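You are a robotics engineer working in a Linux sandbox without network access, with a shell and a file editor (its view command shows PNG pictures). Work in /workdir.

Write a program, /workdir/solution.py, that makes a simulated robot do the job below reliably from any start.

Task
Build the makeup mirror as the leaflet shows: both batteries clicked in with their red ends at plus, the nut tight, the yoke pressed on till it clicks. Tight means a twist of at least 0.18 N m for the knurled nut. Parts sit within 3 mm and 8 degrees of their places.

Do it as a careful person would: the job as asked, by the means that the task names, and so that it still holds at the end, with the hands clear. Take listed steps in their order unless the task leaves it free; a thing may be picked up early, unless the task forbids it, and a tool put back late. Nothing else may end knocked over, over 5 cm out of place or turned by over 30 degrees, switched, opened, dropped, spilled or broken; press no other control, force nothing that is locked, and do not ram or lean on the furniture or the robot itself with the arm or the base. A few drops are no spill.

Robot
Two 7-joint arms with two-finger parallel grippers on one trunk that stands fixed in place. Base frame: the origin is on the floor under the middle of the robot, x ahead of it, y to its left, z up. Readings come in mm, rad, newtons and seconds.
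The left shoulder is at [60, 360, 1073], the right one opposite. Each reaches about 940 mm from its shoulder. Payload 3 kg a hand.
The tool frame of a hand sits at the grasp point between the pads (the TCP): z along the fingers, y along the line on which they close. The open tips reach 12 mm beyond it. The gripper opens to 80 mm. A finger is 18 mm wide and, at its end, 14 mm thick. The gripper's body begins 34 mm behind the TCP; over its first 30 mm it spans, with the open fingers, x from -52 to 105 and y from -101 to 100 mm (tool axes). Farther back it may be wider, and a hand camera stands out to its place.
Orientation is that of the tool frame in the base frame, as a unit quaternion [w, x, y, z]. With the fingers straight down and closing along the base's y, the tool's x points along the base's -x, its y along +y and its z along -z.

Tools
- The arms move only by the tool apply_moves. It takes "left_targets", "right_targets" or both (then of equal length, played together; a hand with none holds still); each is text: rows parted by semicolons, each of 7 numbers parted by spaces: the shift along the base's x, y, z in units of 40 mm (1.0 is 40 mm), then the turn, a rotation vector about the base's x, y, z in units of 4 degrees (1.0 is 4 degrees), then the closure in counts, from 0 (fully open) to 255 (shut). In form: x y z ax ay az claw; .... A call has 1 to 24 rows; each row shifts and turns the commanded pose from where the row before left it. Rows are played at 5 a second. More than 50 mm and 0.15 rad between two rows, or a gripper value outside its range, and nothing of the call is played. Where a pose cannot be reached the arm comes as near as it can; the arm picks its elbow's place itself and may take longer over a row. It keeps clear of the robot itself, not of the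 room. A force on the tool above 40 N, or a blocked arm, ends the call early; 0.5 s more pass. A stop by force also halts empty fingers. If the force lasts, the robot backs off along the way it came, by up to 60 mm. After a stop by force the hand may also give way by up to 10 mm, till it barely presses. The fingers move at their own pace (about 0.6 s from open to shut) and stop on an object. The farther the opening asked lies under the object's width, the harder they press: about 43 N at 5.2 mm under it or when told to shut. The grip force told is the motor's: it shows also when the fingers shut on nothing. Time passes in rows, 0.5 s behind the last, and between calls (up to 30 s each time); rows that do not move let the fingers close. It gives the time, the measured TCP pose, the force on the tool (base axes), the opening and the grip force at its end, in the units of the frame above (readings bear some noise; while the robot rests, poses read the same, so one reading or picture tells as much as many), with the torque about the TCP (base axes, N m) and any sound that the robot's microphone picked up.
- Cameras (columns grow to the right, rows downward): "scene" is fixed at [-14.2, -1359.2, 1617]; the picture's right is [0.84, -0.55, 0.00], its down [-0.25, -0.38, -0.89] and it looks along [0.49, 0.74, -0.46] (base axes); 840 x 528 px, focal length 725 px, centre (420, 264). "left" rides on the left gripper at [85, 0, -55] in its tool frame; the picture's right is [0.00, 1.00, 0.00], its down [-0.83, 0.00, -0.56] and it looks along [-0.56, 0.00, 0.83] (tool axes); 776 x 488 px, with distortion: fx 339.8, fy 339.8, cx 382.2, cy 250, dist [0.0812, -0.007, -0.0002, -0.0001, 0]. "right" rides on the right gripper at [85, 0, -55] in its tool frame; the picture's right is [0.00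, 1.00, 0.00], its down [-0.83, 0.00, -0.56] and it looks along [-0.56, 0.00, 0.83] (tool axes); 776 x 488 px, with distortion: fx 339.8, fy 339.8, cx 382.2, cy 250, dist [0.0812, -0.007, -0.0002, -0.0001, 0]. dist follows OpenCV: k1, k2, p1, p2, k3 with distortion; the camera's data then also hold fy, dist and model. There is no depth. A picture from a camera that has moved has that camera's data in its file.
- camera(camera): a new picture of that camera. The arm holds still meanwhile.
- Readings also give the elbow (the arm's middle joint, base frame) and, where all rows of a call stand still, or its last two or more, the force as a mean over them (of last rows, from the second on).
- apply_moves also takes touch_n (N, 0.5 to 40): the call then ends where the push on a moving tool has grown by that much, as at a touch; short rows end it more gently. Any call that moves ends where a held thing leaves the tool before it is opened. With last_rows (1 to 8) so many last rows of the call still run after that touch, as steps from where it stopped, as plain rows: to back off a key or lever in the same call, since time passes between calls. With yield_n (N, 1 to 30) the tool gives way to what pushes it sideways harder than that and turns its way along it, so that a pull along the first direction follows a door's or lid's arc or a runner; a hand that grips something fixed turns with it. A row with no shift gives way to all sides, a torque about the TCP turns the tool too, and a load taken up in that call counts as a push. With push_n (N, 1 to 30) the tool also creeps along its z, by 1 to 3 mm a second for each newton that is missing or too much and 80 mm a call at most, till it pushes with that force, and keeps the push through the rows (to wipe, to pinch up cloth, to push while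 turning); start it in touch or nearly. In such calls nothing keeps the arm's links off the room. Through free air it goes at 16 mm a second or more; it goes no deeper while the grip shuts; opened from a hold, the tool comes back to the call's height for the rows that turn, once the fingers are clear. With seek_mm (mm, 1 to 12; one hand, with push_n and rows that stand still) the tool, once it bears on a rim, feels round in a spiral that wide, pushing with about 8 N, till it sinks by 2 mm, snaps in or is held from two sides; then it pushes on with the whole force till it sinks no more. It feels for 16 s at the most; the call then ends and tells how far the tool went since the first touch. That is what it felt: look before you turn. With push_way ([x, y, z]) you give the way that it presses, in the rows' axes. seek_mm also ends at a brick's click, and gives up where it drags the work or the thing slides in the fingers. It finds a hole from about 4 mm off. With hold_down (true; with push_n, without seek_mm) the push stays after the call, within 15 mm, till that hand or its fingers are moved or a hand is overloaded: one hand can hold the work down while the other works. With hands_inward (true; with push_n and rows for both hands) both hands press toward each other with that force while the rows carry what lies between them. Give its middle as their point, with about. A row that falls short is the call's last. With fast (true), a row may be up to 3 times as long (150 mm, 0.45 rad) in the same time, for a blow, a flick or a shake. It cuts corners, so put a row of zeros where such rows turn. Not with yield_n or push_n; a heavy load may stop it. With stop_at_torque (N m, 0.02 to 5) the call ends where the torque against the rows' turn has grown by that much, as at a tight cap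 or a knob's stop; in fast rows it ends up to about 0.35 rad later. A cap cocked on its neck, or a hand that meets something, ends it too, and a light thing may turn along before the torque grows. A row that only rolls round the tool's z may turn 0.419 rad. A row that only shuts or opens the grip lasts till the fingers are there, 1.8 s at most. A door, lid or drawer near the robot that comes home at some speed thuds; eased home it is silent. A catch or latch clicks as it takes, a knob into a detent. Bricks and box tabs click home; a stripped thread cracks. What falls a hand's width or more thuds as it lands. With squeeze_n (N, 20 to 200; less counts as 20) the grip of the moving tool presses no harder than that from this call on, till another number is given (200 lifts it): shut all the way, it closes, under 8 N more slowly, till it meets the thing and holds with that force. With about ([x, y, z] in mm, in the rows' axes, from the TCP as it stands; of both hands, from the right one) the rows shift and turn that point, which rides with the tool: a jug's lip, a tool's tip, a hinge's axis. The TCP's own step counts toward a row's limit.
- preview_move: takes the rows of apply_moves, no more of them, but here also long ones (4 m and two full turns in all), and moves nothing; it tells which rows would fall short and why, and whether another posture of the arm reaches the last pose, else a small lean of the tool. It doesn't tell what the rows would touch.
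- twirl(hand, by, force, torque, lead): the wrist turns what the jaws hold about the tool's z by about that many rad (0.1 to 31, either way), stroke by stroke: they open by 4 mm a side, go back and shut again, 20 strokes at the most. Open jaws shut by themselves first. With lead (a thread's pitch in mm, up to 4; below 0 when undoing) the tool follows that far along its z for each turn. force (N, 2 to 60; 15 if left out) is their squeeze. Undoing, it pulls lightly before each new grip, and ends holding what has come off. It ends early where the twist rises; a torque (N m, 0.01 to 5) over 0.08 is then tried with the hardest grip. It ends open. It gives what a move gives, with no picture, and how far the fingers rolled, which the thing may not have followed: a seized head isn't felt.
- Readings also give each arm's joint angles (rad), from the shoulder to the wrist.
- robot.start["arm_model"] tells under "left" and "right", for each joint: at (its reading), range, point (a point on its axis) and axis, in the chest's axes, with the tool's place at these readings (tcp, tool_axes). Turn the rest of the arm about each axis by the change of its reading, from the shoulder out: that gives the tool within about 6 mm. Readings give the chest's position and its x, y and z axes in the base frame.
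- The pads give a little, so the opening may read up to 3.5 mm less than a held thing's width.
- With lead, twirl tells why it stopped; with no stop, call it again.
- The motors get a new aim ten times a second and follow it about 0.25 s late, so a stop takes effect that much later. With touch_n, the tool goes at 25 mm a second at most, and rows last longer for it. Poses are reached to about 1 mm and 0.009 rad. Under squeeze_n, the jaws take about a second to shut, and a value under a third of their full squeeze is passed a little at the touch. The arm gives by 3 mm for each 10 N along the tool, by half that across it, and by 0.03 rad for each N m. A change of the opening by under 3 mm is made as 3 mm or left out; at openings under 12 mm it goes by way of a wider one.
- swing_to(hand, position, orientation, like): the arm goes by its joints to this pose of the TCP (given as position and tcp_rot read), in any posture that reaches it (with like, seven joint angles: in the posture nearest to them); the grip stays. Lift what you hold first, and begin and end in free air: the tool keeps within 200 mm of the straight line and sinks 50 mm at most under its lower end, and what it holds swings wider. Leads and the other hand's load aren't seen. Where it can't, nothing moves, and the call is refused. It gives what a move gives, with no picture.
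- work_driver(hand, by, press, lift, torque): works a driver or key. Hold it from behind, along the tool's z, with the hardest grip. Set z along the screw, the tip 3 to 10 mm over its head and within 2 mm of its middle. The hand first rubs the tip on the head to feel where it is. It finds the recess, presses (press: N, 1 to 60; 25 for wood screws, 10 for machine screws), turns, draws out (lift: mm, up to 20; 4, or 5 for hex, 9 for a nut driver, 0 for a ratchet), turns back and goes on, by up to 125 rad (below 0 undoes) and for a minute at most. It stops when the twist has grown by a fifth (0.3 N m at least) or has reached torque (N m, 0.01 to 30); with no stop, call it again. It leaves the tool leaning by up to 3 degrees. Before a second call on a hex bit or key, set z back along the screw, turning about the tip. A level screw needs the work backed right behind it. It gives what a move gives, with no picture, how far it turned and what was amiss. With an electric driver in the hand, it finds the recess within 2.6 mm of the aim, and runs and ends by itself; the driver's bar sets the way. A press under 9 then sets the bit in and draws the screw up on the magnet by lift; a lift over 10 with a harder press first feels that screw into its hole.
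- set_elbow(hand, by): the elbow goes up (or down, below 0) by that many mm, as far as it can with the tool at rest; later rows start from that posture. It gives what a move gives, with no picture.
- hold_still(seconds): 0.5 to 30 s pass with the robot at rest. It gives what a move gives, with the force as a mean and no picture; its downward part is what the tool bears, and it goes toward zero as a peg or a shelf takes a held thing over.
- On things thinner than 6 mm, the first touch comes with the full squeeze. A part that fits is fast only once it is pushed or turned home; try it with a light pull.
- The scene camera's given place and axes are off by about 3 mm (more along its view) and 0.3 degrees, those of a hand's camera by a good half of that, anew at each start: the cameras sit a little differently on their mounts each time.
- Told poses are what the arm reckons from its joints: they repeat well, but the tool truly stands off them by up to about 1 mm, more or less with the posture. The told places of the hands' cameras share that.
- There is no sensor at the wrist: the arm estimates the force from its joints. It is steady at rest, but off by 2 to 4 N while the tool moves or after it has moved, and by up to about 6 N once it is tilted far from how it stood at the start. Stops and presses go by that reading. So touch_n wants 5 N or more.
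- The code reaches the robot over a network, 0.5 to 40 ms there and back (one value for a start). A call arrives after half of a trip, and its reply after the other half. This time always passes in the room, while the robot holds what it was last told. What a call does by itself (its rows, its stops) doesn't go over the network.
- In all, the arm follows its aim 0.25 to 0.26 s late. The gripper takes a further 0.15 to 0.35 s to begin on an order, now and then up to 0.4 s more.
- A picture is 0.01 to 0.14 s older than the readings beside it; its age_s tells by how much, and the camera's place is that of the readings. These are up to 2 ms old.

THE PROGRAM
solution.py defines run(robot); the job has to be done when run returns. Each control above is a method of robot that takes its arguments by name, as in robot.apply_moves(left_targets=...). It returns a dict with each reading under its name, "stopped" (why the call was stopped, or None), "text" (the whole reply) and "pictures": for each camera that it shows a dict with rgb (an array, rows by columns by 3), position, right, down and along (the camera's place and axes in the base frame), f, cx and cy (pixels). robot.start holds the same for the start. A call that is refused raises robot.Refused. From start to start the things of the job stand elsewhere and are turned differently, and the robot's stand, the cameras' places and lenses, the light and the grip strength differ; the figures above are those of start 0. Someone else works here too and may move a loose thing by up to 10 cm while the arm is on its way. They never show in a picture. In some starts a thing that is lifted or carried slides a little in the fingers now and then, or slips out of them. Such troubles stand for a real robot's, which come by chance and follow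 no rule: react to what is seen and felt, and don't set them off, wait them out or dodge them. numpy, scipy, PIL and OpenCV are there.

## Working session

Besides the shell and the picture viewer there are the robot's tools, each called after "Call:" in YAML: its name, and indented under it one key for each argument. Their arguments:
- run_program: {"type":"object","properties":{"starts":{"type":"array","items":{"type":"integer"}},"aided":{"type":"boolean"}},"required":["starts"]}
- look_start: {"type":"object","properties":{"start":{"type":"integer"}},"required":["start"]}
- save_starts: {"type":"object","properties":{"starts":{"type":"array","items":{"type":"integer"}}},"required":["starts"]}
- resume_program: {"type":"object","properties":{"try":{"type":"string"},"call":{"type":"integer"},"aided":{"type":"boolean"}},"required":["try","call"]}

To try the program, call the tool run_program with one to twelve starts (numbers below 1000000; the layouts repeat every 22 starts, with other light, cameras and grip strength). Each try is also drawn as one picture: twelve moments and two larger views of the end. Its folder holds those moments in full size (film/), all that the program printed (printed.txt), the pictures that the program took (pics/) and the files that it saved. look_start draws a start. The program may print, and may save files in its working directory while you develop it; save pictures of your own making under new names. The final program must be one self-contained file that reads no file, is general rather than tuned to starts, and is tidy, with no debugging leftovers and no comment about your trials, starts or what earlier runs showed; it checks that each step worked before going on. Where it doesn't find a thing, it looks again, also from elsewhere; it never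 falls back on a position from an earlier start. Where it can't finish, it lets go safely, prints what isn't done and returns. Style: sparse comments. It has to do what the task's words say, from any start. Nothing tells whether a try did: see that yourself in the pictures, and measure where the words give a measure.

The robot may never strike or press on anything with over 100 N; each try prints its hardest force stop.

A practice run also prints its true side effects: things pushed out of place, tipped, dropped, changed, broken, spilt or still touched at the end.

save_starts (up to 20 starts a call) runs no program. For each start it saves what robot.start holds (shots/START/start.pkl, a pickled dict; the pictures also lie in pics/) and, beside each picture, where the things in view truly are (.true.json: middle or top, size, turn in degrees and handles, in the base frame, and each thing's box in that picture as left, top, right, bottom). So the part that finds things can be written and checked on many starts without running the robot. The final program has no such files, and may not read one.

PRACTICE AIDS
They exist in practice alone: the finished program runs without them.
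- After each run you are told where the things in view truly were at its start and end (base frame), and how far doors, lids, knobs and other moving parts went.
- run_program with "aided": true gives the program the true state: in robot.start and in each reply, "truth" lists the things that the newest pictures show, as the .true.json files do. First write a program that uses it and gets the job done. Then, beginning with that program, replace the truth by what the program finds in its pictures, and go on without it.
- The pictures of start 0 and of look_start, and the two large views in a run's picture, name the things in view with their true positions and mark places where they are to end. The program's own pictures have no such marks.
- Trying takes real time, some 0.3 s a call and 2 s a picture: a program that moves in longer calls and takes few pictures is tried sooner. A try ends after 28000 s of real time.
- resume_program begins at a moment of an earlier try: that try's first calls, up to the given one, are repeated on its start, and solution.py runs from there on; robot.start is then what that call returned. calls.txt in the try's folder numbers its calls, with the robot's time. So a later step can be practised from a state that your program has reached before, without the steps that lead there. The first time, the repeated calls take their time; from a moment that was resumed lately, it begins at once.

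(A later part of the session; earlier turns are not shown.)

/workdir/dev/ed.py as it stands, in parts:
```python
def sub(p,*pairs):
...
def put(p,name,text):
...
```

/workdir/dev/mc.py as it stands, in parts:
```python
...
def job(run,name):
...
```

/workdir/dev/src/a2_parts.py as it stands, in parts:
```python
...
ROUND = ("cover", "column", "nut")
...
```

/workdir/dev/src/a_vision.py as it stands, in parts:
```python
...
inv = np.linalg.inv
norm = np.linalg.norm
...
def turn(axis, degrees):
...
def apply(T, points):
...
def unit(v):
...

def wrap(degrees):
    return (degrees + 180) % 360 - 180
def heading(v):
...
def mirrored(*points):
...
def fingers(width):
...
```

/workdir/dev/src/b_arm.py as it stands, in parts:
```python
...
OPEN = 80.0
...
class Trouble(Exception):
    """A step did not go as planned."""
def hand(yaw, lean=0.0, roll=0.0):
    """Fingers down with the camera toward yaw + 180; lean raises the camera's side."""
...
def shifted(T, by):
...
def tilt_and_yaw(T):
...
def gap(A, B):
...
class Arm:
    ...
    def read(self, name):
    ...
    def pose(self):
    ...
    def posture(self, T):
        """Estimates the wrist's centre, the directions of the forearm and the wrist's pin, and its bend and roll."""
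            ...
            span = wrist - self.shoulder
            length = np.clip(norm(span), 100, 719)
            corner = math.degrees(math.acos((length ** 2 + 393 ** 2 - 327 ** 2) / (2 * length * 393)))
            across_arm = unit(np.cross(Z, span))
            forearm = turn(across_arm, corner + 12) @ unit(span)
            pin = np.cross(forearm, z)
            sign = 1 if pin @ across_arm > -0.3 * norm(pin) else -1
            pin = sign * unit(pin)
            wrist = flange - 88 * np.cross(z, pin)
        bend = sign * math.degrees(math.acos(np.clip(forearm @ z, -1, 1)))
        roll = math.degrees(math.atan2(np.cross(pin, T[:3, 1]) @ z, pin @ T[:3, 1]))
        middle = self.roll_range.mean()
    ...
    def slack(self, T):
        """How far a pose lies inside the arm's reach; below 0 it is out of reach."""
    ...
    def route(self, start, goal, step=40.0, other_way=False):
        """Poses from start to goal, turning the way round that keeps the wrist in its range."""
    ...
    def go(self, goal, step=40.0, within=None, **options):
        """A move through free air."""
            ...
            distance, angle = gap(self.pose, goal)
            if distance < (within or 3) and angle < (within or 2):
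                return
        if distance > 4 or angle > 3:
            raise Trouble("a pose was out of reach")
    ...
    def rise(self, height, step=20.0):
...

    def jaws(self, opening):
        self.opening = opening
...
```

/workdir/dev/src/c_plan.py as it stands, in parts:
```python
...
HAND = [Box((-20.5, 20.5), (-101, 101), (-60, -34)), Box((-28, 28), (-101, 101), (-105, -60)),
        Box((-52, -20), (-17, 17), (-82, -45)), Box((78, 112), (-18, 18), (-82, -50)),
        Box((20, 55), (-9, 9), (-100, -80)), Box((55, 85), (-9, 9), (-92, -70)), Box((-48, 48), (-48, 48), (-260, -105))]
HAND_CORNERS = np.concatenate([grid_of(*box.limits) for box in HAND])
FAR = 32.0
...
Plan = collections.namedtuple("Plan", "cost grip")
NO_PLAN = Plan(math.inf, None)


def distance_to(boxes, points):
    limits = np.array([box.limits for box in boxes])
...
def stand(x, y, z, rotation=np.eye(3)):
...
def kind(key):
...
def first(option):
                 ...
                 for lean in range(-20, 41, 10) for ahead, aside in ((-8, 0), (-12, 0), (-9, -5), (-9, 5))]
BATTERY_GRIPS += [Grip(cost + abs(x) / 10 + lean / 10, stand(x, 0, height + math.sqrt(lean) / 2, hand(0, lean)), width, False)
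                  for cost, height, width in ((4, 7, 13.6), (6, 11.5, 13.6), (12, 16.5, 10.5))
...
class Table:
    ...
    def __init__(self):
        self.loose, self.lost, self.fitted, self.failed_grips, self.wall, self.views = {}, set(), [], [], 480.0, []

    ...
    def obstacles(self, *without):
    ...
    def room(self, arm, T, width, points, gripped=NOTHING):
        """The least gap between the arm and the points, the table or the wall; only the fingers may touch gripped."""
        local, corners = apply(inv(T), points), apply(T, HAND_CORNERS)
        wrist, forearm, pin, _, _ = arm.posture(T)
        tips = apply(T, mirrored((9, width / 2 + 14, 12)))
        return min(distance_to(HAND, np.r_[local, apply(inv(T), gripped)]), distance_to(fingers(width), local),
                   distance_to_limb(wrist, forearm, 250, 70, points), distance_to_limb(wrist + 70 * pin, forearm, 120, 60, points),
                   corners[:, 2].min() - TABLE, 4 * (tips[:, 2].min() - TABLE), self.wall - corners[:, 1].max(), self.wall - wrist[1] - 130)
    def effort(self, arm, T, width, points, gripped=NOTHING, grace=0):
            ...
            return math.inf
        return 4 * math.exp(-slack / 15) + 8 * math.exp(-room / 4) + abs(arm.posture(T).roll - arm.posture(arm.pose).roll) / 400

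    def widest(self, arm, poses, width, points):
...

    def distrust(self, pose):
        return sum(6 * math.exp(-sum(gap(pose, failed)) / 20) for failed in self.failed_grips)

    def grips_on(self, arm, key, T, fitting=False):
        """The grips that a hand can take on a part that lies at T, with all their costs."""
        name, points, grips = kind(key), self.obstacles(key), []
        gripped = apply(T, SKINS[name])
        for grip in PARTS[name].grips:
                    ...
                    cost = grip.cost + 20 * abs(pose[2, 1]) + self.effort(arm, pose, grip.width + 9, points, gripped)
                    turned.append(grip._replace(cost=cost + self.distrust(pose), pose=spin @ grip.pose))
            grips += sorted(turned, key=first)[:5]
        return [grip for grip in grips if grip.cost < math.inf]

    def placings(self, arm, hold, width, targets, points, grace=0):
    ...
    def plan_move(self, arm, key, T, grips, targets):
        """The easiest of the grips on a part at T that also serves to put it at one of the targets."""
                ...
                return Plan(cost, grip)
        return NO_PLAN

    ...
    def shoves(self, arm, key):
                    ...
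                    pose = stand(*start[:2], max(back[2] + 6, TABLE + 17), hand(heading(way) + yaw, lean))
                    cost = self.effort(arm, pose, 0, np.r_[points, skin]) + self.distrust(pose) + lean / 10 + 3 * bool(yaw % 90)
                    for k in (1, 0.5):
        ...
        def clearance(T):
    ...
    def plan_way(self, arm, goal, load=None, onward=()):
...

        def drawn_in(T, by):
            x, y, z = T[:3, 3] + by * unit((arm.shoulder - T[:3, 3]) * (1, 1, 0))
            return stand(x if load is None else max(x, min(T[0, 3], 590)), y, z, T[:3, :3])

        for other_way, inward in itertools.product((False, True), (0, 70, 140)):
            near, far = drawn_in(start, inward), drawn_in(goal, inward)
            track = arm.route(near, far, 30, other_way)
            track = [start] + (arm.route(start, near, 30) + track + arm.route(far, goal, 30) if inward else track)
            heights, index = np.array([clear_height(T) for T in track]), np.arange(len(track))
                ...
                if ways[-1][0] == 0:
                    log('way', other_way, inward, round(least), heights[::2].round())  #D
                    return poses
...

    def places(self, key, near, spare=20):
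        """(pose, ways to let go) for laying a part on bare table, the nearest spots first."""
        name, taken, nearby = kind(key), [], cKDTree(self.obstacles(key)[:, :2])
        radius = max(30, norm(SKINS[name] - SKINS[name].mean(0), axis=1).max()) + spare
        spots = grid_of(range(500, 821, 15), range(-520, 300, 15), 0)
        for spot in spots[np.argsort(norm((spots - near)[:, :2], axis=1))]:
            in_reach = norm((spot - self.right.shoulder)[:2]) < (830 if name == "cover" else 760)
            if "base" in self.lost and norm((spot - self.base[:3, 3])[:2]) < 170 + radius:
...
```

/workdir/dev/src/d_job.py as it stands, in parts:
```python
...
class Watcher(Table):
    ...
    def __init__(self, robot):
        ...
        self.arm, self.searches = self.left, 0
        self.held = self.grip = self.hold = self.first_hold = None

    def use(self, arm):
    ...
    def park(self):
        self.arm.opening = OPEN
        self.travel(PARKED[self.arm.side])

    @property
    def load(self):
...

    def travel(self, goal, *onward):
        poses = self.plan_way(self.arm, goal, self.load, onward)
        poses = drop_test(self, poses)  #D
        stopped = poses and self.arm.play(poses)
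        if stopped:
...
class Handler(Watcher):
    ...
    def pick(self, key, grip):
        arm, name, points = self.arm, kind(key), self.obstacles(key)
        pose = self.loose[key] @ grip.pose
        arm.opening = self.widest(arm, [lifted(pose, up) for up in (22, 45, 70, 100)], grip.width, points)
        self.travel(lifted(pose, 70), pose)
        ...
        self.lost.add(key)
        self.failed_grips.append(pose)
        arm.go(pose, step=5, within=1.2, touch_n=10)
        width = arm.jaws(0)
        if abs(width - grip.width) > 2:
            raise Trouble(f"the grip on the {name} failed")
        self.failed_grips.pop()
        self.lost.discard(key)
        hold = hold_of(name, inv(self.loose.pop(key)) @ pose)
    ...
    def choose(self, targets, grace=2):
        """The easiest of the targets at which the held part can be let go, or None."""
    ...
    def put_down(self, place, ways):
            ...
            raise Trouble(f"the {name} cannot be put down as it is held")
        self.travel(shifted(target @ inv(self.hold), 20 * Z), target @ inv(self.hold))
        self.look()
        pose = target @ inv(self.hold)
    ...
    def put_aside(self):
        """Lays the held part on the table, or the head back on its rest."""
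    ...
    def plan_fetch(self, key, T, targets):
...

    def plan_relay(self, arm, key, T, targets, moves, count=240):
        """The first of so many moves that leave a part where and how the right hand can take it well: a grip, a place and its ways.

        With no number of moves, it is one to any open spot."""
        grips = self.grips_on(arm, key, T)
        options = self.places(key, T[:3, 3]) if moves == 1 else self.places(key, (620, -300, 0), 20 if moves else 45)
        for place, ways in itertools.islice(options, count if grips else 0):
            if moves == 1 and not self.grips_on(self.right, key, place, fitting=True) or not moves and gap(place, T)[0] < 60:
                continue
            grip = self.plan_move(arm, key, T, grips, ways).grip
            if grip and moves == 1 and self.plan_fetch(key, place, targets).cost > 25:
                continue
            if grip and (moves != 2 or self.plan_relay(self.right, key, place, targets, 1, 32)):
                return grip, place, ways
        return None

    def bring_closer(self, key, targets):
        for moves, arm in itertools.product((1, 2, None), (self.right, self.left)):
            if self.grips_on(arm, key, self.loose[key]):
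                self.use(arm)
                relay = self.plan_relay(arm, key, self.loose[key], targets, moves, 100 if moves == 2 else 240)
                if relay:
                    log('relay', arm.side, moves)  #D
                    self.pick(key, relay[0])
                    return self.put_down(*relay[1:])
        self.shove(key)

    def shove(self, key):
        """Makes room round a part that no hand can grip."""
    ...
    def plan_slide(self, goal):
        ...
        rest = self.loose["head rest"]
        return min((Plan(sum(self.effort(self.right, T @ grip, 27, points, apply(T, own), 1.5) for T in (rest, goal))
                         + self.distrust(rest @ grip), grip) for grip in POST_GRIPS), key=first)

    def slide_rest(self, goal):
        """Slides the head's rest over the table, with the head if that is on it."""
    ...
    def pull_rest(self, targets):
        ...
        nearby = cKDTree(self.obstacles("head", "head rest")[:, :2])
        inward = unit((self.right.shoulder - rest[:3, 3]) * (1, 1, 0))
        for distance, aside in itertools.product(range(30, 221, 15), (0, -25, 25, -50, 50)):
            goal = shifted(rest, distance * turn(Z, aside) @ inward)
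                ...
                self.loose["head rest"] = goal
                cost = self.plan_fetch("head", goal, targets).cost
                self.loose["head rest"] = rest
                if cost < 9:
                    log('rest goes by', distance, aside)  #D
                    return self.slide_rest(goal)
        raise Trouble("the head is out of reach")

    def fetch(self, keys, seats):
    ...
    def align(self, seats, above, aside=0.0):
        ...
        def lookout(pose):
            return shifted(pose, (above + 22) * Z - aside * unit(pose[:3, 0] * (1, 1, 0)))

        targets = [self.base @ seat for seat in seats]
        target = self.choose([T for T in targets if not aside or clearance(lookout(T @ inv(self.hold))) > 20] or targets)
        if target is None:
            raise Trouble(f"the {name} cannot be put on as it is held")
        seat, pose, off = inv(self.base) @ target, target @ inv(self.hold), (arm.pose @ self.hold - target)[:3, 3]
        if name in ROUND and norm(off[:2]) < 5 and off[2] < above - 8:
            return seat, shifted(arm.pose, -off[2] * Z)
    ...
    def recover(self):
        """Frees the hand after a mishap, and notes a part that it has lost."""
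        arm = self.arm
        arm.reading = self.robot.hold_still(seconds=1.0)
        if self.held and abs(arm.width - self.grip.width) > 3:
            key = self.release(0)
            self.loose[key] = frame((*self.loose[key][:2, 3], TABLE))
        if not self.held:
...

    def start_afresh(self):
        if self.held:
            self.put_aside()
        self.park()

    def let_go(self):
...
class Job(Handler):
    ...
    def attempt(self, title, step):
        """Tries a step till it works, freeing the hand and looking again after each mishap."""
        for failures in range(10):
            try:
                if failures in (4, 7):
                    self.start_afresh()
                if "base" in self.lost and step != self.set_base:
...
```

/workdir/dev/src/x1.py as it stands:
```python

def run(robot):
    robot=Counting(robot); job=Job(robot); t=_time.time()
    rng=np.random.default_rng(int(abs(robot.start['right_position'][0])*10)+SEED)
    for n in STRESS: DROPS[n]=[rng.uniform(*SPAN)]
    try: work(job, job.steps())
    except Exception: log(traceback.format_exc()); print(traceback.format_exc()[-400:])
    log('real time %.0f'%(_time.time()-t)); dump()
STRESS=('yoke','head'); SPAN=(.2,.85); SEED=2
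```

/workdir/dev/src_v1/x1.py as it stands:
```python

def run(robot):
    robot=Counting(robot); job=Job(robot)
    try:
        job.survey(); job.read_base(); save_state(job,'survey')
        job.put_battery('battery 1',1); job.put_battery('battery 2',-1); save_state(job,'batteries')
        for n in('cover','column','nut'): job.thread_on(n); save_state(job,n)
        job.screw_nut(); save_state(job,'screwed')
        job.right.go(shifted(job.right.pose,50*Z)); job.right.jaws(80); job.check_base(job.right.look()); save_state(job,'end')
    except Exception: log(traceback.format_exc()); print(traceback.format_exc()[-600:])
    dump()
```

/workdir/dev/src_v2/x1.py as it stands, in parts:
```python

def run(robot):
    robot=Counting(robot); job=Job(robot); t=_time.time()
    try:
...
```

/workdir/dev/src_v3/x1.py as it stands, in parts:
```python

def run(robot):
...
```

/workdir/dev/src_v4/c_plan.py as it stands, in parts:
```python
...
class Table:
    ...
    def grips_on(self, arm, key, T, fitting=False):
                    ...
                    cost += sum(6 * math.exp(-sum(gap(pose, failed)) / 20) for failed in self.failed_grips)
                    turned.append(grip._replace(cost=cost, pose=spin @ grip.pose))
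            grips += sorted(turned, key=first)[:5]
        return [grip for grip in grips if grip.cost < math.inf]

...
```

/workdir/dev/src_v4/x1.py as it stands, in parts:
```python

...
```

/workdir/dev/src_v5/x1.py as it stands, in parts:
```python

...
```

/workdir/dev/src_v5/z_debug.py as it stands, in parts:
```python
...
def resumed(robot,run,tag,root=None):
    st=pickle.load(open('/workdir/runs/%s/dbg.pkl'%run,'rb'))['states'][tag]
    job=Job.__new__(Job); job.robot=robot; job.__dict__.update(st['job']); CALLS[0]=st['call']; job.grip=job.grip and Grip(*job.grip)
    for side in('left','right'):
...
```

```bash
cd /workdir; cat > /tmp/a.py <<'E'
exec(open('/workdir/dev/dv.py').read())
for d in sorted(glob.glob('/workdir/runs/03[3468]_*')):
    try: J=pickle.load(open(d+'/dbg.pkl','rb'))['joints']
    except Exception as e: continue
    s=''
    for side in ('right','left'):
        A=np.degrees([j[side+'_joint angles'] for j in J]); e=np.array([j[side+'_elbow'] for j in J])
        s+=' %s J3 %4.0f..%3.0f J5 %4.0f..%3.0f J6 %3.0f el %4.0f |'%(side[0],A[:,2].min(),A[:,2].max(),A[:,4].min(),A[:,4].max(),A[:,5].min(),e[:,2].min())
    print(d[-11:],s)
E
python3 /tmp/a.py; grep -c "way poor" runs/03[3468]_*/log.txt | grep -v ":0"; grep -h "way poor" runs/03[34]_*/log.txt
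```

```text
/033_start2  r J3  -16.. 36 J5  -67.. 38 J6  17 el 1069 | l J3   12.. 13 J5   -0..  3 J6  71 el 1372 |
033_start22  r J3  -31.. 37 J5  -55.. 43 J6  20 el 1075 | l J3    5.. 24 J5   -0.. 47 J6  16 el 1109 |
033_start27  r J3  -27.. 61 J5  -67.. 24 J6  30 el 1072 | l J3   -6.. -1 J5    0..  5 J6  71 el 1372 |
/033_start3  r J3  -15.. 75 J5 -103.. 17 J6  22 el 1136 | l J3    5..  7 J5    0..  4 J6  71 el 1372 |
/033_start4  r J3  -53.. 23 J5  -27.. 30 J6  33 el 1201 | l J3    3..  6 J5    0..  4 J6  71 el 1372 |
/033_start7  r J3  -19.. 53 J5  -58.. 28 J6  15 el 1044 | l J3    9.. 11 J5    0..  3 J6  71 el 1372 |
/034_start0  r J3  -37..125 J5 -100..116 J6 -12 el 1030 | l J3    5.. 16 J5   -0.. 47 J6  16 el 1111 |
034_start20  r J3  -12.. 41 J5  -80.. 12 J6  29 el 1049 | l J3   10.. 12 J5   -0..  3 J6  71 el 1372 |
034_start21  r J3  -24.. 32 J5  -52.. 23 J6  10 el 1009 | l J3    9.. 11 J5   -0..  3 J6  71 el 1371 |
034_start30  r J3  -19.. 37 J5  -35.. 55 J6  18 el 1088 | l J3    0.. 11 J5   -6..  3 J6  18 el 1257 |
/034_start5  r J3  -27.. 33 J5  -66.. 25 J6  -8 el 1023 | l J3  -16..-12 J5    1..  7 J6  71 el 1371 |
/034_start6  r J3  -26.. 58 J5  -85.. 78 J6   6 el 1025 | l J3   10.. 11 J5   -0..  3 J6  71 el 1372 |
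036_start10  r J3  -18..145 J5  -54.. 76 J6  10 el 1062 | l J3    2..  5 J5   -1..  4 J6  71 el 1372 |
036_start12  r J3  -16.. 40 J5  -56.. 21 J6  16 el 1014 | l J3   12.. 13 J5    0..  3 J6  71 el 1371 |
036_start18  r J3  -27.. 35 J5  -93.. 30 J6  20 el 1071 | l J3    8.. 10 J5   -1..  3 J6  71 el 1372 |
/036_start3  r J3  -14.. 39 J5 -102.. 13 J6  22 el 1139 | l J3    5..  7 J5    0..  4 J6  71 el 1372 |
/036_start4  r J3  -10.. 46 J5  -63.. 48 J6  24 el 1139 | l J3   -3..  7 J5   -4..  4 J6  21 el 1217 |
/036_start7  r J3  -18.. 33 J5  -57.. 17 J6  15 el 1042 | l J3    9.. 11 J5   -0..  3 J6  71 el 1372 |
038_start23  r J3  -43.. 45 J5  -70..  3 J6  23 el 1057 | l J3   -9.. -5 J5    0..  6 J6  71 el 1372 |
038_start24  r J3  -74..132 J5 -102.. 55 J6  -8 el 1002 | l J3    6.. 10 J5   -8..  3 J6  41 el 1151 |
038_start27  r J3  -26.. 34 J5  -47.. 53 J6  -4 el 1019 | l J3   -6.. -3 J5    0..  5 J6  71 el 1372 |
038_start33  r J3  -16.. 62 J5  -72.. 34 J6   1 el 1095 | l J3    9.. 11 J5    0..  3 J6  71 el 1372 |
038_start36  r J3  -84.. 35 J5  -42..165 J6 -33 el 1114 | l J3    6..  8 J5    0..  4 J6  71 el 1372 |
038_start37  r J3  -19.. 95 J5  -80..165 J6 -33 el 1091 | l J3   12.. 13 J5    0..  3 J6  71 el 1372 |
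038_start41  r J3  -50.. 32 J5 -115..111 J6  17 el 1053 | l J3   10.. 12 J5   -1..  3 J6  71 el 1372 |
038_start42  r J3  -12..139 J5 -109.. 49 J6 -12 el 1051 | l J3    6..  9 J5   -0..  3 J6  71 el 1372 |
runs/036_start10/log.txt:1
runs/038_start23/log.txt:10
runs/038_start36/log.txt:2
runs/038_start37/log.txt:10
```

```bash
cd /workdir; dev/lg 038_start33 '^\[382\]' 200 | sed -n 1,400p | grep -E "plan |preview|relay" | cut -c1-230 | head -24
```

```text
[384] plan right head 15.5 w 14.6 yaw -16 tilt 0 yaw 180 tilt 0
[386] plan right head 15.6 w 14.6 yaw -16 tilt 0 yaw 45 tilt 0
[388] plan right head 15.5 w 14.6 yaw -16 tilt 0 yaw 90 tilt 0
[390] plan right head 15.8 w 14.6 yaw -16 tilt 0 yaw -45 tilt 0
[392] plan right head 15.5 w 14.6 yaw -16 tilt 0 yaw 180 tilt 0
[394] plan right head 15.6 w 14.6 yaw -16 tilt 0 yaw 45 tilt 0
[396] plan right head 15.5 w 14.6 yaw -16 tilt 0 yaw 90 tilt 0
[398] plan right head 15.8 w 14.6 yaw -16 tilt 0 yaw -45 tilt 0
[400] plan right head 15.5 w 14.6 yaw -16 tilt 0 yaw 180 tilt 0
[402] plan right head 15.8 w 14.6 yaw -16 tilt 0 yaw 45 tilt 0
[404] plan right head 15.4 w 14.6 yaw -16 tilt 0 yaw 90 tilt 0
[406] plan right head 15.4 w 14.6 yaw -16 tilt 0 yaw 135 tilt 0
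[408] plan right head 15.5 w 14.6 yaw -16 tilt 0 yaw 180 tilt 0
[410] plan right head 15.8 w 14.6 yaw -16 tilt 0 yaw 45 tilt 0
[412] plan right head 15.4 w 14.6 yaw -16 tilt 0 yaw 90 tilt 0
[414] plan right head 15.4 w 14.6 yaw -16 tilt 0 yaw 135 tilt 0
[416] plan right head 15.4 w 14.6 yaw -16 tilt 0 yaw 180 tilt 0
[418] plan right head 15.2 w 14.6 yaw 164 tilt 0 yaw 45 tilt 0
[420] plan right head 15.3 w 14.6 yaw -16 tilt 0 yaw 90 tilt 0
[422] plan right head 16.7 w 14.6 yaw -16 tilt 0 yaw -45 tilt 0
[424] plan right head 15.4 w 14.6 yaw -16 tilt 0 yaw 180 tilt 0
[426] plan right head 15.2 w 14.6 yaw 164 tilt 0 yaw 45 tilt 0
[428] plan right head 15.3 w 14.6 yaw -16 tilt 0 yaw 90 tilt 0
[430] plan right head 16.7 w 14.6 yaw -16 tilt 0 yaw -45 tilt 0
```

```bash
cd /workdir; dev/lg 038_start23 '===== the second' 200 | sed -n 1,52p | grep -v "look\|held" | cut -c1-215
```

```text
[105] ===== the second battery
[107] plan right cover 3.4 w 26.6 yaw 135 tilt 42 yaw 42 tilt 42
[109] way False 0 32 [905. 905. 905. 905. 905. 905. 905.]
[110]   mv r t142 21 (736.6 -44.1 853.7) y135 e (0.0 -0.1 0.1) 0.4 F (-0.4 -1.2 0.6) Tz 0.14 w79.6  
[111] measure 0.96 cover (737.5 -45.7 739.5) -0.1 err (-1.5 -0.7 -0.0)
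[112]   mv r t144 5 (736.5 -44.9 805.4) y134 e (-0.1 -0.0 -0.2) 0.5 F (-0.9 -2.4 -1.6) Tz 0.14 w79.6  
[113] measure 0.91 cover (737.5 -45.7 739.2) -0.0 err (-1.5 -0.7 -0.3)
[114]   mv r t145 2 (736.5 -45.0 805.1) y134 e (0.0 -0.1 -0.3) 0.0 F (-0.9 -2.2 -1.5) Tz 0.13 w54.6  
[115]   mv r t147 7 (737.2 -45.3 784.3) y135 e (0.6 -0.4 0.7) 0.3 F (-0.7 -4.1 -1.7) Tz 0.24 w54.6 touch_n=10 
[116]   mv r t148 2 (737.2 -45.4 784.3) y135 e (0.0 -0.1 0.0) 0.0 F (-0.9 -4.0 -1.8) Tz 0.24 w26.6  
[117]   mv r t150 5 (737.3 -45.4 808.9) y135 e (0.1 0.0 -0.4) 0.0 F (-0.9 -1.4 -1.7) Tz 0.09 w26.6  
[118] hold cover 0.80 0.81 (0.4 0.1 0.1 -0.2 0.2 -0.2) (0.4 0.2 0.1 -0.1 0.3 -0.1)
[120] preview right hand would fall short: row 12, 13, 14, 15 (row 12: the arm is stretched; short by 7.0 mm and 0.105 rad; no clear posture reaches the last pose from here; it does with the tool turn
[121] preview right hand would fall short: row 12, 13, 14, 15 (row 12: the arm is stretched; short by 7.0 mm and 0.105 rad; another posture of the arm reaches the last pose)
[122] preview right hand would fall short: row 12, 13 (row 12: the arm is stretched; short by 37.0 mm and 0.0 rad; no clear posture reaches the last pose from here; it does with the tool turned by [0.
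[123] preview right hand would fall short: row 14, 15 (row 14: the arm is stretched; short by 30.0 mm and 0.0 rad; no clear posture reaches the last pose from here; it does with the tool turned by [0.
[124] preview right hand would fall short: row 9, 10, 11, 12, 13, 14, 15, 16, 17, 18, 19, 20 (row 9: joint 7 at its end (1 is at the shoulder); short by 25.0 mm and 0.105 rad; no clear posture reaches
[125] preview right hand would fall short: row 9, 10, 11, 12, 13, 14, 15, 16, 17 (row 9: joint 7 at its end (1 is at the shoulder); short by 21.0 mm and 0.279 rad; no clear posture reaches the last po
[126] preview right hand would fall short: row 10, 11, 12, 13, 14, 15, 16, 17, 18 (row 10: joint 7 at its end (1 is at the shoulder); short by 30.0 mm and 0.384 rad; no clear posture reaches the last 
[126] way poor [-20]
[127]   mv r t163 16 (743.5 -127.5 865.5) y70 e (-6.7 33.4 -53.3) 28.7 F (-0.8 -1.8 -0.3) Tz -0.01 w26.6  
[128]   mv r t164 7 (742.2 -130.3 867.6) y68 e (-8.0 30.6 -51.2) 27.4 F (-0.8 -3.1 -1.6) Tz -0.05 w26.6  
[129]   mv r t165 6 (741.7 -131.3 868.3) y68 e (-8.5 29.6 -50.5) 26.9 F (0.2 -3.6 -1.8) Tz -0.15 w26.6  
[130]   mv r t166 6 (739.3 -133.3 871.4) y67 e (-10.9 27.6 -47.4) 25.7 F (-0.1 -2.5 -1.2) Tz -0.26 w26.6  
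[130] TROUBLE the cover a pose was out of reach
[132]   mv r t168 1 (739.0 -134.4 880.2) y67 e (-0.5 -0.6 -1.0) 0.1 F (0.4 -2.0 -1.1) Tz -0.03 w26.6  
[133] hold cover 0.79 0.79 (0.5 -0.1 0.2 -0.3 0.1 -0.3) (0.5 -0.1 0.2 -0.3 0.1 -0.3)
[136] preview right hand would fall short: row 2, 3, 4, 5 (row 2: the arm is stretched; short by 14.0 mm and 0.07 rad; no clear posture reaches the last pose from here; it does with the tool turned by
[137] preview right hand would fall short: row 2, 3, 4, 5 (row 2: the arm is stretched; short by 14.0 mm and 0.07 rad; another posture of the arm reaches the last pose)
[138] preview right hand would fall short: row 13, 14, 15, 16 (row 13: the arm is stretched; short by 13.0 mm and 0.0 rad; no clear posture reaches the last pose from here; it does with the tool turne
[139] preview right hand would fall short: row 18, 19, 20 (row 18: the arm is stretched; short by 28.0 mm and 0.0 rad; no clear posture reaches the last pose from here; it does with the tool turned by
[140] preview right hand would fall short: row 3, 4, 5, 6, 7, 8, 9, 10, 11, 12, 13, 14, 15, 16, 17, 18, 19, 20, 21, 22, 23 (row 3: the arm is stretched; short by 15.0 mm and 0.279 rad; no clear postur
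[141] preview right hand would fall short: row 11, 12, 13, 14, 15, 16, 17, 18, 19 (row 11: joint 7 at its end (1 is at the shoulder); short by 23.0 mm and 0.314 rad; no clear posture reaches the last 
[142] preview right hand would fall short: row 12, 13, 14, 15, 16, 17, 18, 19, 20 (row 12: joint 7 at its end (1 is at the shoulder); short by 15.0 mm and 0.209 rad; no clear posture reaches the last 
[142] way poor [-20]
[143]   mv r t182 6 (737.7 -135.0 879.1) y66 e (-12.7 25.9 -39.6) 24.7 F (0.4 -2.3 -1.3) Tz -0.11 w26.6  
[144]   mv r t182 6 (737.0 -135.9 879.3) y65 e (-13.4 25.0 -39.4) 24.2 F (0.5 -3.1 -2.4) Tz -0.20 w26.6  
[145]   mv r t184 6 (735.1 -137.4 881.4) y64 e (-15.3 23.5 -37.3) 23.3 F (0.3 -1.9 -3.1) Tz -0.04 w26.6  
[146]   mv r t184 6 (733.0 -139.2 882.5) y63 e (-17.4 21.7 -36.2) 22.2 F (0.6 -1.4 0.9) Tz -0.04 w26.6  
[146] TROUBLE the cover a pose was out of reach
[148]   mv r t187 1 (733.1 -139.2 893.0) y63 e (-0.1 -0.3 0.2) 0.0 F (-0.4 -2.2 -1.4) Tz 0.07 w26.6  
[149] hold cover 0.80 0.80 (0.5 -0.1 0.1 -0.3 0.2 -0.2) (0.5 -0.1 0.1 -0.3 0.1 -0.2)
[152] preview right hand would fall short: row 2, 3, 4, 5 (row 2: the arm is stretched; short by 25.0 mm and 0.052 rad; no clear posture reaches the last pose from here; it does with the tool turned b
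[153] preview right hand would fall short: row 2, 3, 4, 5 (row 2: the arm is stretched; short by 25.0 mm and 0.052 rad; another posture of the arm reaches the last pose)
```

```bash
cd /workdir; cat dev/ed.py; cat > /tmp/e.py <<'E'
exec(open('/workdir/dev/ed.py').read())
sub('a_vision','''def wrap(degrees):''','''def cross(a, b):
    return np.array([a[1] * b[2] - a[2] * b[1], a[2] * b[0] - a[0] * b[2], a[0] * b[1] - a[1] * b[0]])


def wrap(degrees):''')
sub('b_arm','''            length = np.clip(norm(span), 100, 719)
            corner = math.degrees(math.acos((length ** 2 + 393 ** 2 - 327 ** 2) / (2 * length * 393)))
            across_arm = unit(np.cross(Z, span))
            forearm = turn(across_arm, corner + 12) @ unit(span)
            pin = np.cross(forearm, z)
''','''            length = min(max(norm(span), 100), 719)
            corner = math.acos((length ** 2 + 393 ** 2 - 327 ** 2) / (2 * length * 393)) + 0.21
            across_arm = unit(cross(Z, span))
            forearm = (math.cos(corner) * span + math.sin(corner) * cross(across_arm, span)) / norm(span)
            pin = cross(forearm, z)
''','wrist = flange - 88 * np.cross(z, pin)','wrist = flange - 88 * cross(z, pin)','math.atan2(np.cross(pin, T[:3, 1])','math.atan2(cross(pin, T[:3, 1])',
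'''            if distance < (within or 3) and angle < (within or 2):
                return
''','''            if distance < (within or 3) and angle < (within or 2) or max(distance, angle) > 15:
                break
''','''    def jaws(self, opening):''','''    def untwist(self):
        """Brings the joints back to their usual posture, high over the table."""
        self.rise(max(1100 - self.pose[2, 3], 10))
        self.reading = self.robot.swing_to(hand=self.side, position=[620, math.copysign(220, self.shoulder[1]), 1120],
                                           orientation=[0, 0, 1, 0], like=list(self.robot.start[f"{self.side}_joint angles"]))
        log_move(self, self.pose, 0, {'swing': np.degrees(self.read("joint angles")).round()})  #D

    def jaws(self, opening):''')
put('c_plan','distance_to','''def distance_to(boxes, T, points):
    limits, points = np.array([box.limits for box in boxes]), T[:3, :3].T @ points.T - (T[:3, 3] @ T[:3, :3])[:, None]
    points = points[:, ((points > limits[..., :1].min(0) - FAR) & (points < limits[..., 1:].max(0) + FAR)).all(0)]
    beyond = np.maximum(limits[..., :1] - points, points - limits[..., 1:])
    return (norm(np.maximum(beyond, 0), axis=1) + np.minimum(beyond.max(1), 0)).min(initial=FAR)
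''')
sub('c_plan','''        local, corners = apply(inv(T), points), apply(T, HAND_CORNERS)
        wrist, forearm, pin, _, _ = arm.posture(T)
        tips = apply(T, mirrored((9, width / 2 + 14, 12)))
        return min(distance_to(HAND, np.r_[local, apply(inv(T), gripped)]), distance_to(fingers(width), local),
''','''        wrist, forearm, pin, _, _ = arm.posture(T)
        corners, tips = apply(T, HAND_CORNERS), apply(T, mirrored((9, width / 2 + 14, 12)))
        return min(distance_to(HAND, T, points), distance_to(HAND, T, gripped), distance_to(fingers(width), T, points),
''',
'''        return 4 * math.exp(-slack / 15) + 8 * math.exp(-room / 4) + abs(arm.posture(T).roll - arm.posture(arm.pose).roll) / 400
''','''        _, _, _, bend, roll = arm.posture(T)
        distrust = sum(6 * math.exp(-sum(gap(T, mishap)) / 20) for mishap in self.mishaps)
        return (4 * math.exp(-slack / 15) + 8 * math.exp(-room / 4) + max(0, 30 - bend) / 10
                + abs(roll - arm.posture(arm.pose).roll) / 400 + distrust)
''','''    def distrust(self, pose):
        return sum(6 * math.exp(-sum(gap(pose, failed)) / 20) for failed in self.failed_grips)

''','','self.failed_grips, self.wall','self.mishaps, self.wall',
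'''        name, points, grips = kind(key), self.obstacles(key), []
''','''        name, points = kind(key), self.obstacles(key)
''','''                    turned.append(grip._replace(cost=cost + self.distrust(pose), pose=spin @ grip.pose))
            grips += sorted(turned, key=first)[:5]
        return [grip for grip in grips if grip.cost < math.inf]
''','''                    turned += [grip._replace(cost=cost, pose=spin @ grip.pose)] * (cost < math.inf)
            yield from sorted(turned, key=first)[:5]
''',' + self.distrust(pose) + lean / 10',' + lean / 10',
'''        def drawn_in(T, by):
            x, y, z = T[:3, 3] + by * unit((arm.shoulder - T[:3, 3]) * (1, 1, 0))
            return stand(x if load is None else max(x, min(T[0, 3], 590)), y, z, T[:3, :3])

        for other_way, inward in itertools.product((False, True), (0, 70, 140)):
            near, far = drawn_in(start, inward), drawn_in(goal, inward)
''','''        def drawn_in(T, by, upright):
            x, y, z = T[:3, 3] + by * unit((arm.shoulder - T[:3, 3]) * (1, 1, 0))
            return stand(x if load is None else max(x, min(T[0, 3], 590)), y, z, hand(tilt_and_yaw(T)[1]) if upright else T[:3, :3])

        for other_way, upright, inward in itertools.product((False, True), (False, True), (0, 70, 140)):
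            near, far = drawn_in(start, inward, upright), drawn_in(goal, inward, upright)
''','arm.route(far, goal, 30) if inward else track)','arm.route(far, goal, 30) if inward or upright else track)',"log('way', other_way, inward,","log('way', other_way, upright, inward,",
'''    def places(self, key, near, spare=20):
        """(pose, ways to let go) for laying a part on bare table, the nearest spots first."""''',
'''    def places(self, key, near, openness=0.5):
        """(pose, ways to let go) for laying a part on bare table, the nearest and most open spots first."""''',
'axis=1).max()) + spare','axis=1).max()) + 20',
'''        for spot in spots[np.argsort(norm((spots - near)[:, :2], axis=1))]:
''','''        rooms = np.minimum(nearby.query(spots[:, :2])[0], radius + 80)
        for spot in spots[np.argsort(norm((spots - near)[:, :2], axis=1) - openness * rooms)]:
''','''NO_PLAN = Plan(math.inf, None)
''','''Relay = collections.namedtuple("Relay", "cost grip place ways")
''','return NO_PLAN','return Plan(math.inf, None)')
put('d_job','plan_relay','''    def plan_relay(self, arm, key, T, targets, moves, count=240):
        """The first of so many moves that leave a part where and how the right hand can take it well.

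        With no number of moves, it is one to any open spot."""
        grips, relays = list(self.grips_on(arm, key, T)), []
        options = self.places(key, T[:3, 3]) if moves == 1 else self.places(key, (660, -300, 0), 4)
        for place, ways in itertools.islice(options, count if grips else 0):
            if max(gap(place, T)) < (20 if moves else 60) or moves == 1 and not any(self.grips_on(self.right, key, place, fitting=True)):
                continue
            cost, grip = self.plan_move(arm, key, T, grips, ways)
            if grip and moves:
                onward = self.plan_fetch(key, place, targets) if moves == 1 else self.plan_relay(self.right, key, place, targets, 1, 48)
                cost += onward.cost if onward.cost < 30 * moves else math.inf
            relays += [Relay(cost, grip, place, ways)] * (cost < math.inf)
            if len(relays) == 4:
                break
        return min(relays, key=first, default=Relay(math.inf, None, None, None))
''')
put('d_job','bring_closer','''    def bring_closer(self, key, targets):
        for moves, arm in itertools.product((1, 2, None), (self.right, self.left)):
            if any(self.grips_on(arm, key, self.loose[key])):
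                self.use(arm)
                relay = self.plan_relay(arm, key, self.loose[key], targets, moves, 120 if moves == 2 else 240)
                if relay.grip:
                    log('relay', arm.side, moves, round(relay.cost), f1(relay.place[:3, 3]))  #D
                    self.pick(key, relay.grip)
                    return self.put_down(relay.place, relay.ways)
        self.shove(key)
''')
sub('d_job','''    def travel(self, goal, *onward):
''','''    def travel(self, goal, *onward):
        if abs(self.arm.read("joint angles")[4]) > 2.2:
            self.arm.untwist()
''','self.held = self.grip = self.hold = self.first_hold = None','self.held = self.grip = self.hold = self.first_hold = self.aim = None',
'''        pose = self.loose[key] @ grip.pose
''','''        pose = self.aim = self.loose[key] @ grip.pose
''','''        self.failed_grips.append(pose)
        arm.go(pose, step=5''','''        arm.go(pose, step=5''','''        self.failed_grips.pop()
        self.lost.discard(key)''','''        self.lost.discard(key)''',
'''        self.travel(shifted(target @ inv(self.hold), 20 * Z), target @ inv(self.hold))
''','''        self.aim = target @ inv(self.hold)
        self.travel(shifted(self.aim, 20 * Z), self.aim)
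''','''                self.failed_grips.append(pose)
                arm.opening = OPEN
''','''                self.aim, arm.opening = pose, OPEN
''','''for T in (rest, goal))
                         + self.distrust(rest @ grip), grip) for grip''','''for T in (rest, goal)), grip)
                    for grip''','''        arm.opening = OPEN
        self.failed_grips.append(self.loose["head rest"] @ grip)
        self.travel(self.loose["head rest"] @ grip @ back, self.loose["head rest"] @ grip, goal @ grip, goal @ grip @ back)
''','''        self.aim, arm.opening = self.loose["head rest"] @ grip, OPEN
        self.travel(self.aim @ back, self.aim, goal @ grip, goal @ grip @ back)
''','''            self.failed_grips.pop()
''','',
'''        inward = unit((self.right.shoulder - rest[:3, 3]) * (1, 1, 0))
''','''        inward, options = unit((self.right.shoulder - rest[:3, 3]) * (1, 1, 0)), [(math.inf, None)]
''','''                cost = self.plan_fetch("head", goal, targets).cost
                self.loose["head rest"] = rest
                if cost < 9:
                    log('rest goes by', distance, aside)  #D
                    return self.slide_rest(goal)
        raise Trouble("the head is out of reach")
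''','''                options.append((self.plan_fetch("head", goal, targets).cost, goal))
                self.loose["head rest"] = rest
                if options[-1][0] < 10:
                    break
        goal = min(options, key=first)[1]
        if goal is None:
            raise Trouble("the head is out of reach")
        log('rest goes by', f1((goal - rest)[:2, 3]), len(options))  #D
        self.slide_rest(goal)
''','''            return shifted(pose, (above + 22) * Z - aside * unit(pose[:3, 0] * (1, 1, 0)))

        targets = [self.base @ seat for seat in seats]
        target = self.choose([T for T in targets if not aside or clearance(lookout(T @ inv(self.hold))) > 20] or targets)
''','''            spots = [shifted(pose, (above + 22) * Z + aside * turn(Z, heading(pose[:, 0]) + angle) @ X) for angle in (180, 135, -135, 90, -90)]
            return max(spots, key=lambda T: min(clearance(T), arm.slack(T) + 10, 20))

        target = self.choose([self.base @ seat for seat in seats])
''','''        if name in ROUND and norm(off[:2]) < 5''','''        self.aim = pose
        if name in ROUND and norm(off[:2]) < 5''',
'''        arm.reading = self.robot.hold_still(seconds=1.0)
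''','''        arm.reading = self.robot.hold_still(seconds=1.0)
        if self.aim is not None:
            self.mishaps.append(self.aim)
''','''    def start_afresh(self):
        if self.held:
            self.put_aside()
        self.park()
''','''    def start_afresh(self):
        self.arm.untwist()
        if self.held:
            self.put_aside()
''','''        for failures in range(10):
            try:
''','''        for failures in range(10):
            self.aim = None
            try:
''')
E
python3 /tmp/e.py; grep -n "failed_grips\|distrust\|NO_PLAN\|grips_on" dev/src/*.py dev/*.py | cut -c1-170; dev/mk
```

```text
def sub(p,*pairs):
    p='/workdir/dev/src/'+p+'.py'; s=open(p).read()
    for a,b in zip(pairs[::2],pairs[1::2]):
        assert s.count(a)==1,(s.count(a),a); s=s.replace(a,b)
    open(p,'w').write(s)
def put(p,name,text):
    "replace the def of that name"
    import re
    p='/workdir/dev/src/'+p+'.py'; s=open(p).read()
    m=list(re.finditer(r'^( *)def %s\(.*\n(?:(?:\1 .*)?\n)*'%name,s,re.M)); assert len(m)==1,(len(m),name); m=m[0]
    tail=len(m.group(0))-len(m.group(0).rstrip('\n'))
    open(p,'w').write(s[:m.start()]+text.strip('\n')+'\n'*tail+s[m.end():] if text.strip() else s[:m.start()]+s[m.end():])
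dev/src/c_plan.py:154:        distrust = sum(6 * math.exp(-sum(gap(T, mishap)) / 20) for mishap in self.mishaps)
dev/src/c_plan.py:156:                + abs(roll - arm.posture(arm.pose).roll) / 400 + distrust)
dev/src/c_plan.py:163:    def grips_on(self, arm, key, T, fitting=False):
dev/src/c_plan.py:239:                grips = self.grips_on(self.right, key, self.loose[key])
dev/src/d_job.py:370:        return self.plan_move(self.right, key, T, self.grips_on(self.right, key, T, fitting=True), targets)
dev/src/d_job.py:376:        grips, relays = list(self.grips_on(arm, key, T)), []
dev/src/d_job.py:379:            if max(gap(place, T)) < (20 if moves else 60) or moves == 1 and not any(self.grips_on(self.right, key, place, fitting=True)):
dev/src/d_job.py:392:            if any(self.grips_on(arm, key, self.loose[key])):
dev/final_v5.py:814:NO_PLAN = Plan(math.inf, None)
dev/final_v5.py:919:        self.loose, self.lost, self.fitted, self.failed_grips, self.wall, self.views = {}, set(), [], [], 480.0, []
dev/final_v5.py:961:    def distrust(self, pose):
dev/final_v5.py:962:        return sum(6 * math.exp(-sum(gap(pose, failed)) / 20) for failed in self.failed_grips)
dev/final_v5.py:964:    def grips_on(self, arm, key, T, fitting=False):
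dev/final_v5.py:974:                    turned.append(grip._replace(cost=cost + self.distrust(pose), pose=spin @ grip.pose))
dev/final_v5.py:994:        return NO_PLAN
dev/final_v5.py:1349:        self.failed_grips.append(pose)
dev/final_v5.py:1354:        self.failed_grips.pop()
dev/final_v5.py:1428:        return self.plan_move(self.right, key, T, self.grips_on(self.right, key, T, fitting=True), targets)
dev/final_v5.py:1434:        grips = self.grips_on(arm, key, T)
dev/final_v5.py:1437:            if moves == 1 and not self.grips_on(self.right, key, place, fitting=True) or not moves and gap(place, T)[0] < 60:
dev/final_v5.py:1448:            if self.grips_on(arm, key, self.loose[key]):
dev/final_v5.py:1462:                         + self.distrust(rest @ grip), grip) for grip in POST_GRIPS), key=first)
dev/final_v5.py:1474:        self.failed_grips.append(self.loose["head rest"] @ grip)
dev/final_v5.py:1487:            self.failed_grips.pop()
dev/mc.py:14:    j=off.job_of(m,run,BEFORE[name]); j.failed_grips=[]; j.grip=None
2006 lines
```

```bash
cd /workdir; cat > /tmp/e.py <<'E'
exec(open('/workdir/dev/ed.py').read())
sub('d_job','''        if self.aim is not None:
            self.mishaps.append(self.aim)
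        if self.held and abs(arm.width - self.grip.width) > 3:
''','''        slipped = self.held and abs(arm.width - self.grip.width) > 3
        if self.aim is not None and not (slipped and self.grip.fits):
            self.mishaps.append(self.aim)
        if slipped:
''','"""Frees the hand after a mishap, and notes a part that it has lost."""','"""Frees the hand after a mishap, and notes the pose that it was after and a part that it has lost."""')
sub('z_debug',"job.robot=robot; job.__dict__","job.robot=robot; job.mishaps=[]; job.aim=None; job.__dict__")
E
python3 /tmp/e.py; dev/mk; sed -i 's/j.failed_grips=\[\]/j.mishaps=[]/' dev/mc.py; time python3 dev/mc.py head 2 1 2>&1 | tail -30
```

```text
2007 lines
Traceback (most recent call last):
  File "/workdir/dev/mc.py", line 57, in <module>
    r,t,T=trial(run,name,rng,lay); C[i,r].append(t)
          ~~~~~^^^^^^^^^^^^^^^^^^
  File "/workdir/dev/mc.py", line 44, in trial
    try: j.fetch([key],seats_of(name)); r=' '.join(steps); break
         ~~~~~~~^^^^^^^^^^^^^^^^^^^^^^
  File "/workdir/solution.py", line 1652, in fetch
    self.bring_closer(key, targets)
    ~~~~~~~~~~~~~~~~~^^^^^^^^^^^^^^
  File "/workdir/solution.py", line 1546, in bring_closer
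    if any(self.grips_on(arm, key, self.loose[key])):
       ~~~^^^^^^^^^^^^^^^^^^^^^^^^^^^^^^^^^^^^^^^^^^
  File "/workdir/solution.py", line 1000, in grips_on
    turned += [grip._replace(cost=cost, pose=spin @ grip.pose)] * (cost < math.inf)
              ~~~~~~~~~~~~~~~~~~~~~~~~~~~~~~~~~~~~~~~~~~~~~~~~~~^~~~~~~~~~~~~~~~~~~
TypeError: can't multiply sequence by non-int of type 'numpy.bool'
real	0m0.621s
user	0m0.597s
sys	0m0.108s
```

```bash
cd /workdir; cat > /tmp/e.py <<'E'
exec(open('/workdir/dev/ed.py').read())
sub('c_plan','''                    turned += [grip._replace(cost=cost, pose=spin @ grip.pose)] * (cost < math.inf)
            yield from sorted(turned, key=first)[:5]
''','''                    turned.append(grip._replace(cost=cost, pose=spin @ grip.pose))
            yield from (each for each in sorted(turned, key=first)[:5] if each.cost < math.inf)
''')
sub('d_job','''            relays += [Relay(cost, grip, place, ways)] * (cost < math.inf)
''','''            if cost < math.inf:
                relays.append(Relay(cost, grip, place, ways))
''')
E
python3 /tmp/e.py; dev/mk; time timeout 570 python3 dev/mc.py head 2 1 2>&1 | tail -30
```

```text
2008 lines
028_start14 head 0 FAIL shove-base shove-base shove-base shove-base [ 938. -342.  748.] -75 15s
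028_start19 head 0 FAIL shove-base shove-base shove-base shove-base [ 890. -431.  748.] -97 19s
head (0, 'FAIL shove-base shove-base shove-base shove-base') 2 t mean 16.9 max 18.7
head (0, 'shove-base w15 put w15 put w16') 4 t mean 9.4 max 10.5
head (0, 'shove-head w15 put w15 put w16') 1 t mean 11.0 max 11.0
head (0, 'shove-head w15 put w16') 1 t mean 5.8 max 5.8
head (0, 'w15 put w15 put w16') 16 t mean 4.6 max 6.6
head (0, 'w15 put w16') 4 t mean 0.7 max 1.6
real	2m46.961s
user	2m40.486s
sys	0m0.731s
```

```bash
cd /workdir; cat dev/rs; dev/rs 038_start36 'gave up' 'the mirror head'
```

```text
#!/bin/bash
# rs RUN TAG FIRSTSTEP [ROOT] [DROPS] : build a resuming program; prints the call number
cd /workdir; cat > dev/src/x2.py <<EOT

def run(robot):
    robot=Counting(robot); job=resumed(robot,'$1','$2','${4:-$1}'); t=_time.time()
    steps=job.steps(); steps=steps[[s[0] for s in steps].index('$3'):]
    DROPS.update(${5:-dict()})
    try: work(job, steps)
    except Exception: log(traceback.format_exc()); print(traceback.format_exc()[-400:])
    log('real time %.0f'%(_time.time()-t)); dump()
EOT
dev/mk x2; grep "===== $2" runs/$1/log.txt
2007 lines
[517] ===== gave up
```

Call:
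resume_program:
  try: "038_start36"
  call: 517
  aided: true

```text
start 36: the program ran to its end; ended at 823 s after 82 calls; force stops 0; side effects: none; picture: runs/039_start36/film.png
truly, at the start (base frame, mm): mirror base middle [772.0, -267.0, 794.0], turned 180.0 degrees; battery cover middle [603.0, -152.0, 759.0], turned -88.0 degrees; column middle [784.0, -86.0, 752.0], turned 49.0 degrees; mirror head middle [831.0, -477.0, 813.0], turned -90.0 degrees; battery middle [693.0, 65.0, 755.0], turned -126.0 degrees; battery middle [729.0, 39.0, 755.0], turned 54.0 degrees; knurled nut middle [562.0, 210.0, 746.0], turned 111.0 degrees; yoke middle [629.0, -481.0, 797.0], turned -60.0 degrees; yoke rest middle [629.0, -481.0, 752.0], turned -60.0 degrees; battery rest middle [711.0, 52.0, 746.0], turned -126.0 degrees; mirror rest middle [831.0, -477.0, 779.0], turned -90.0 degrees
truly, at the end (base frame, mm): mirror base middle [772.0, -266.0, 794.0], turned 165.0 degrees; battery cover middle [773.0, -267.0, 775.0], turned -74.0 degrees; column middle [773.0, -266.0, 807.0], turned 17.0 degrees; mirror head middle [772.0, -266.0, 919.0], turned 164.0 degrees; battery middle [765.0, -292.0, 767.0], turned 166.0 degrees; battery middle [779.0, -240.0, 767.0], turned 165.0 degrees; knurled nut middle [772.0, -266.0, 826.0], turned 55.0 degrees; yoke middle [772.0, -266.0, 880.0], turned -16.0 degrees; yoke rest middle [627.0, -482.0, 752.0], turned -64.0 degrees
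The mirror is built.
```

```bash
cd /workdir; sed -i "s/^STRESS=.*/STRESS=('battery','cover','column','nut'); SPAN=(.15,.95); SEED=3/" dev/src/x1.py; dev/mk
```

```text
2008 lines
```

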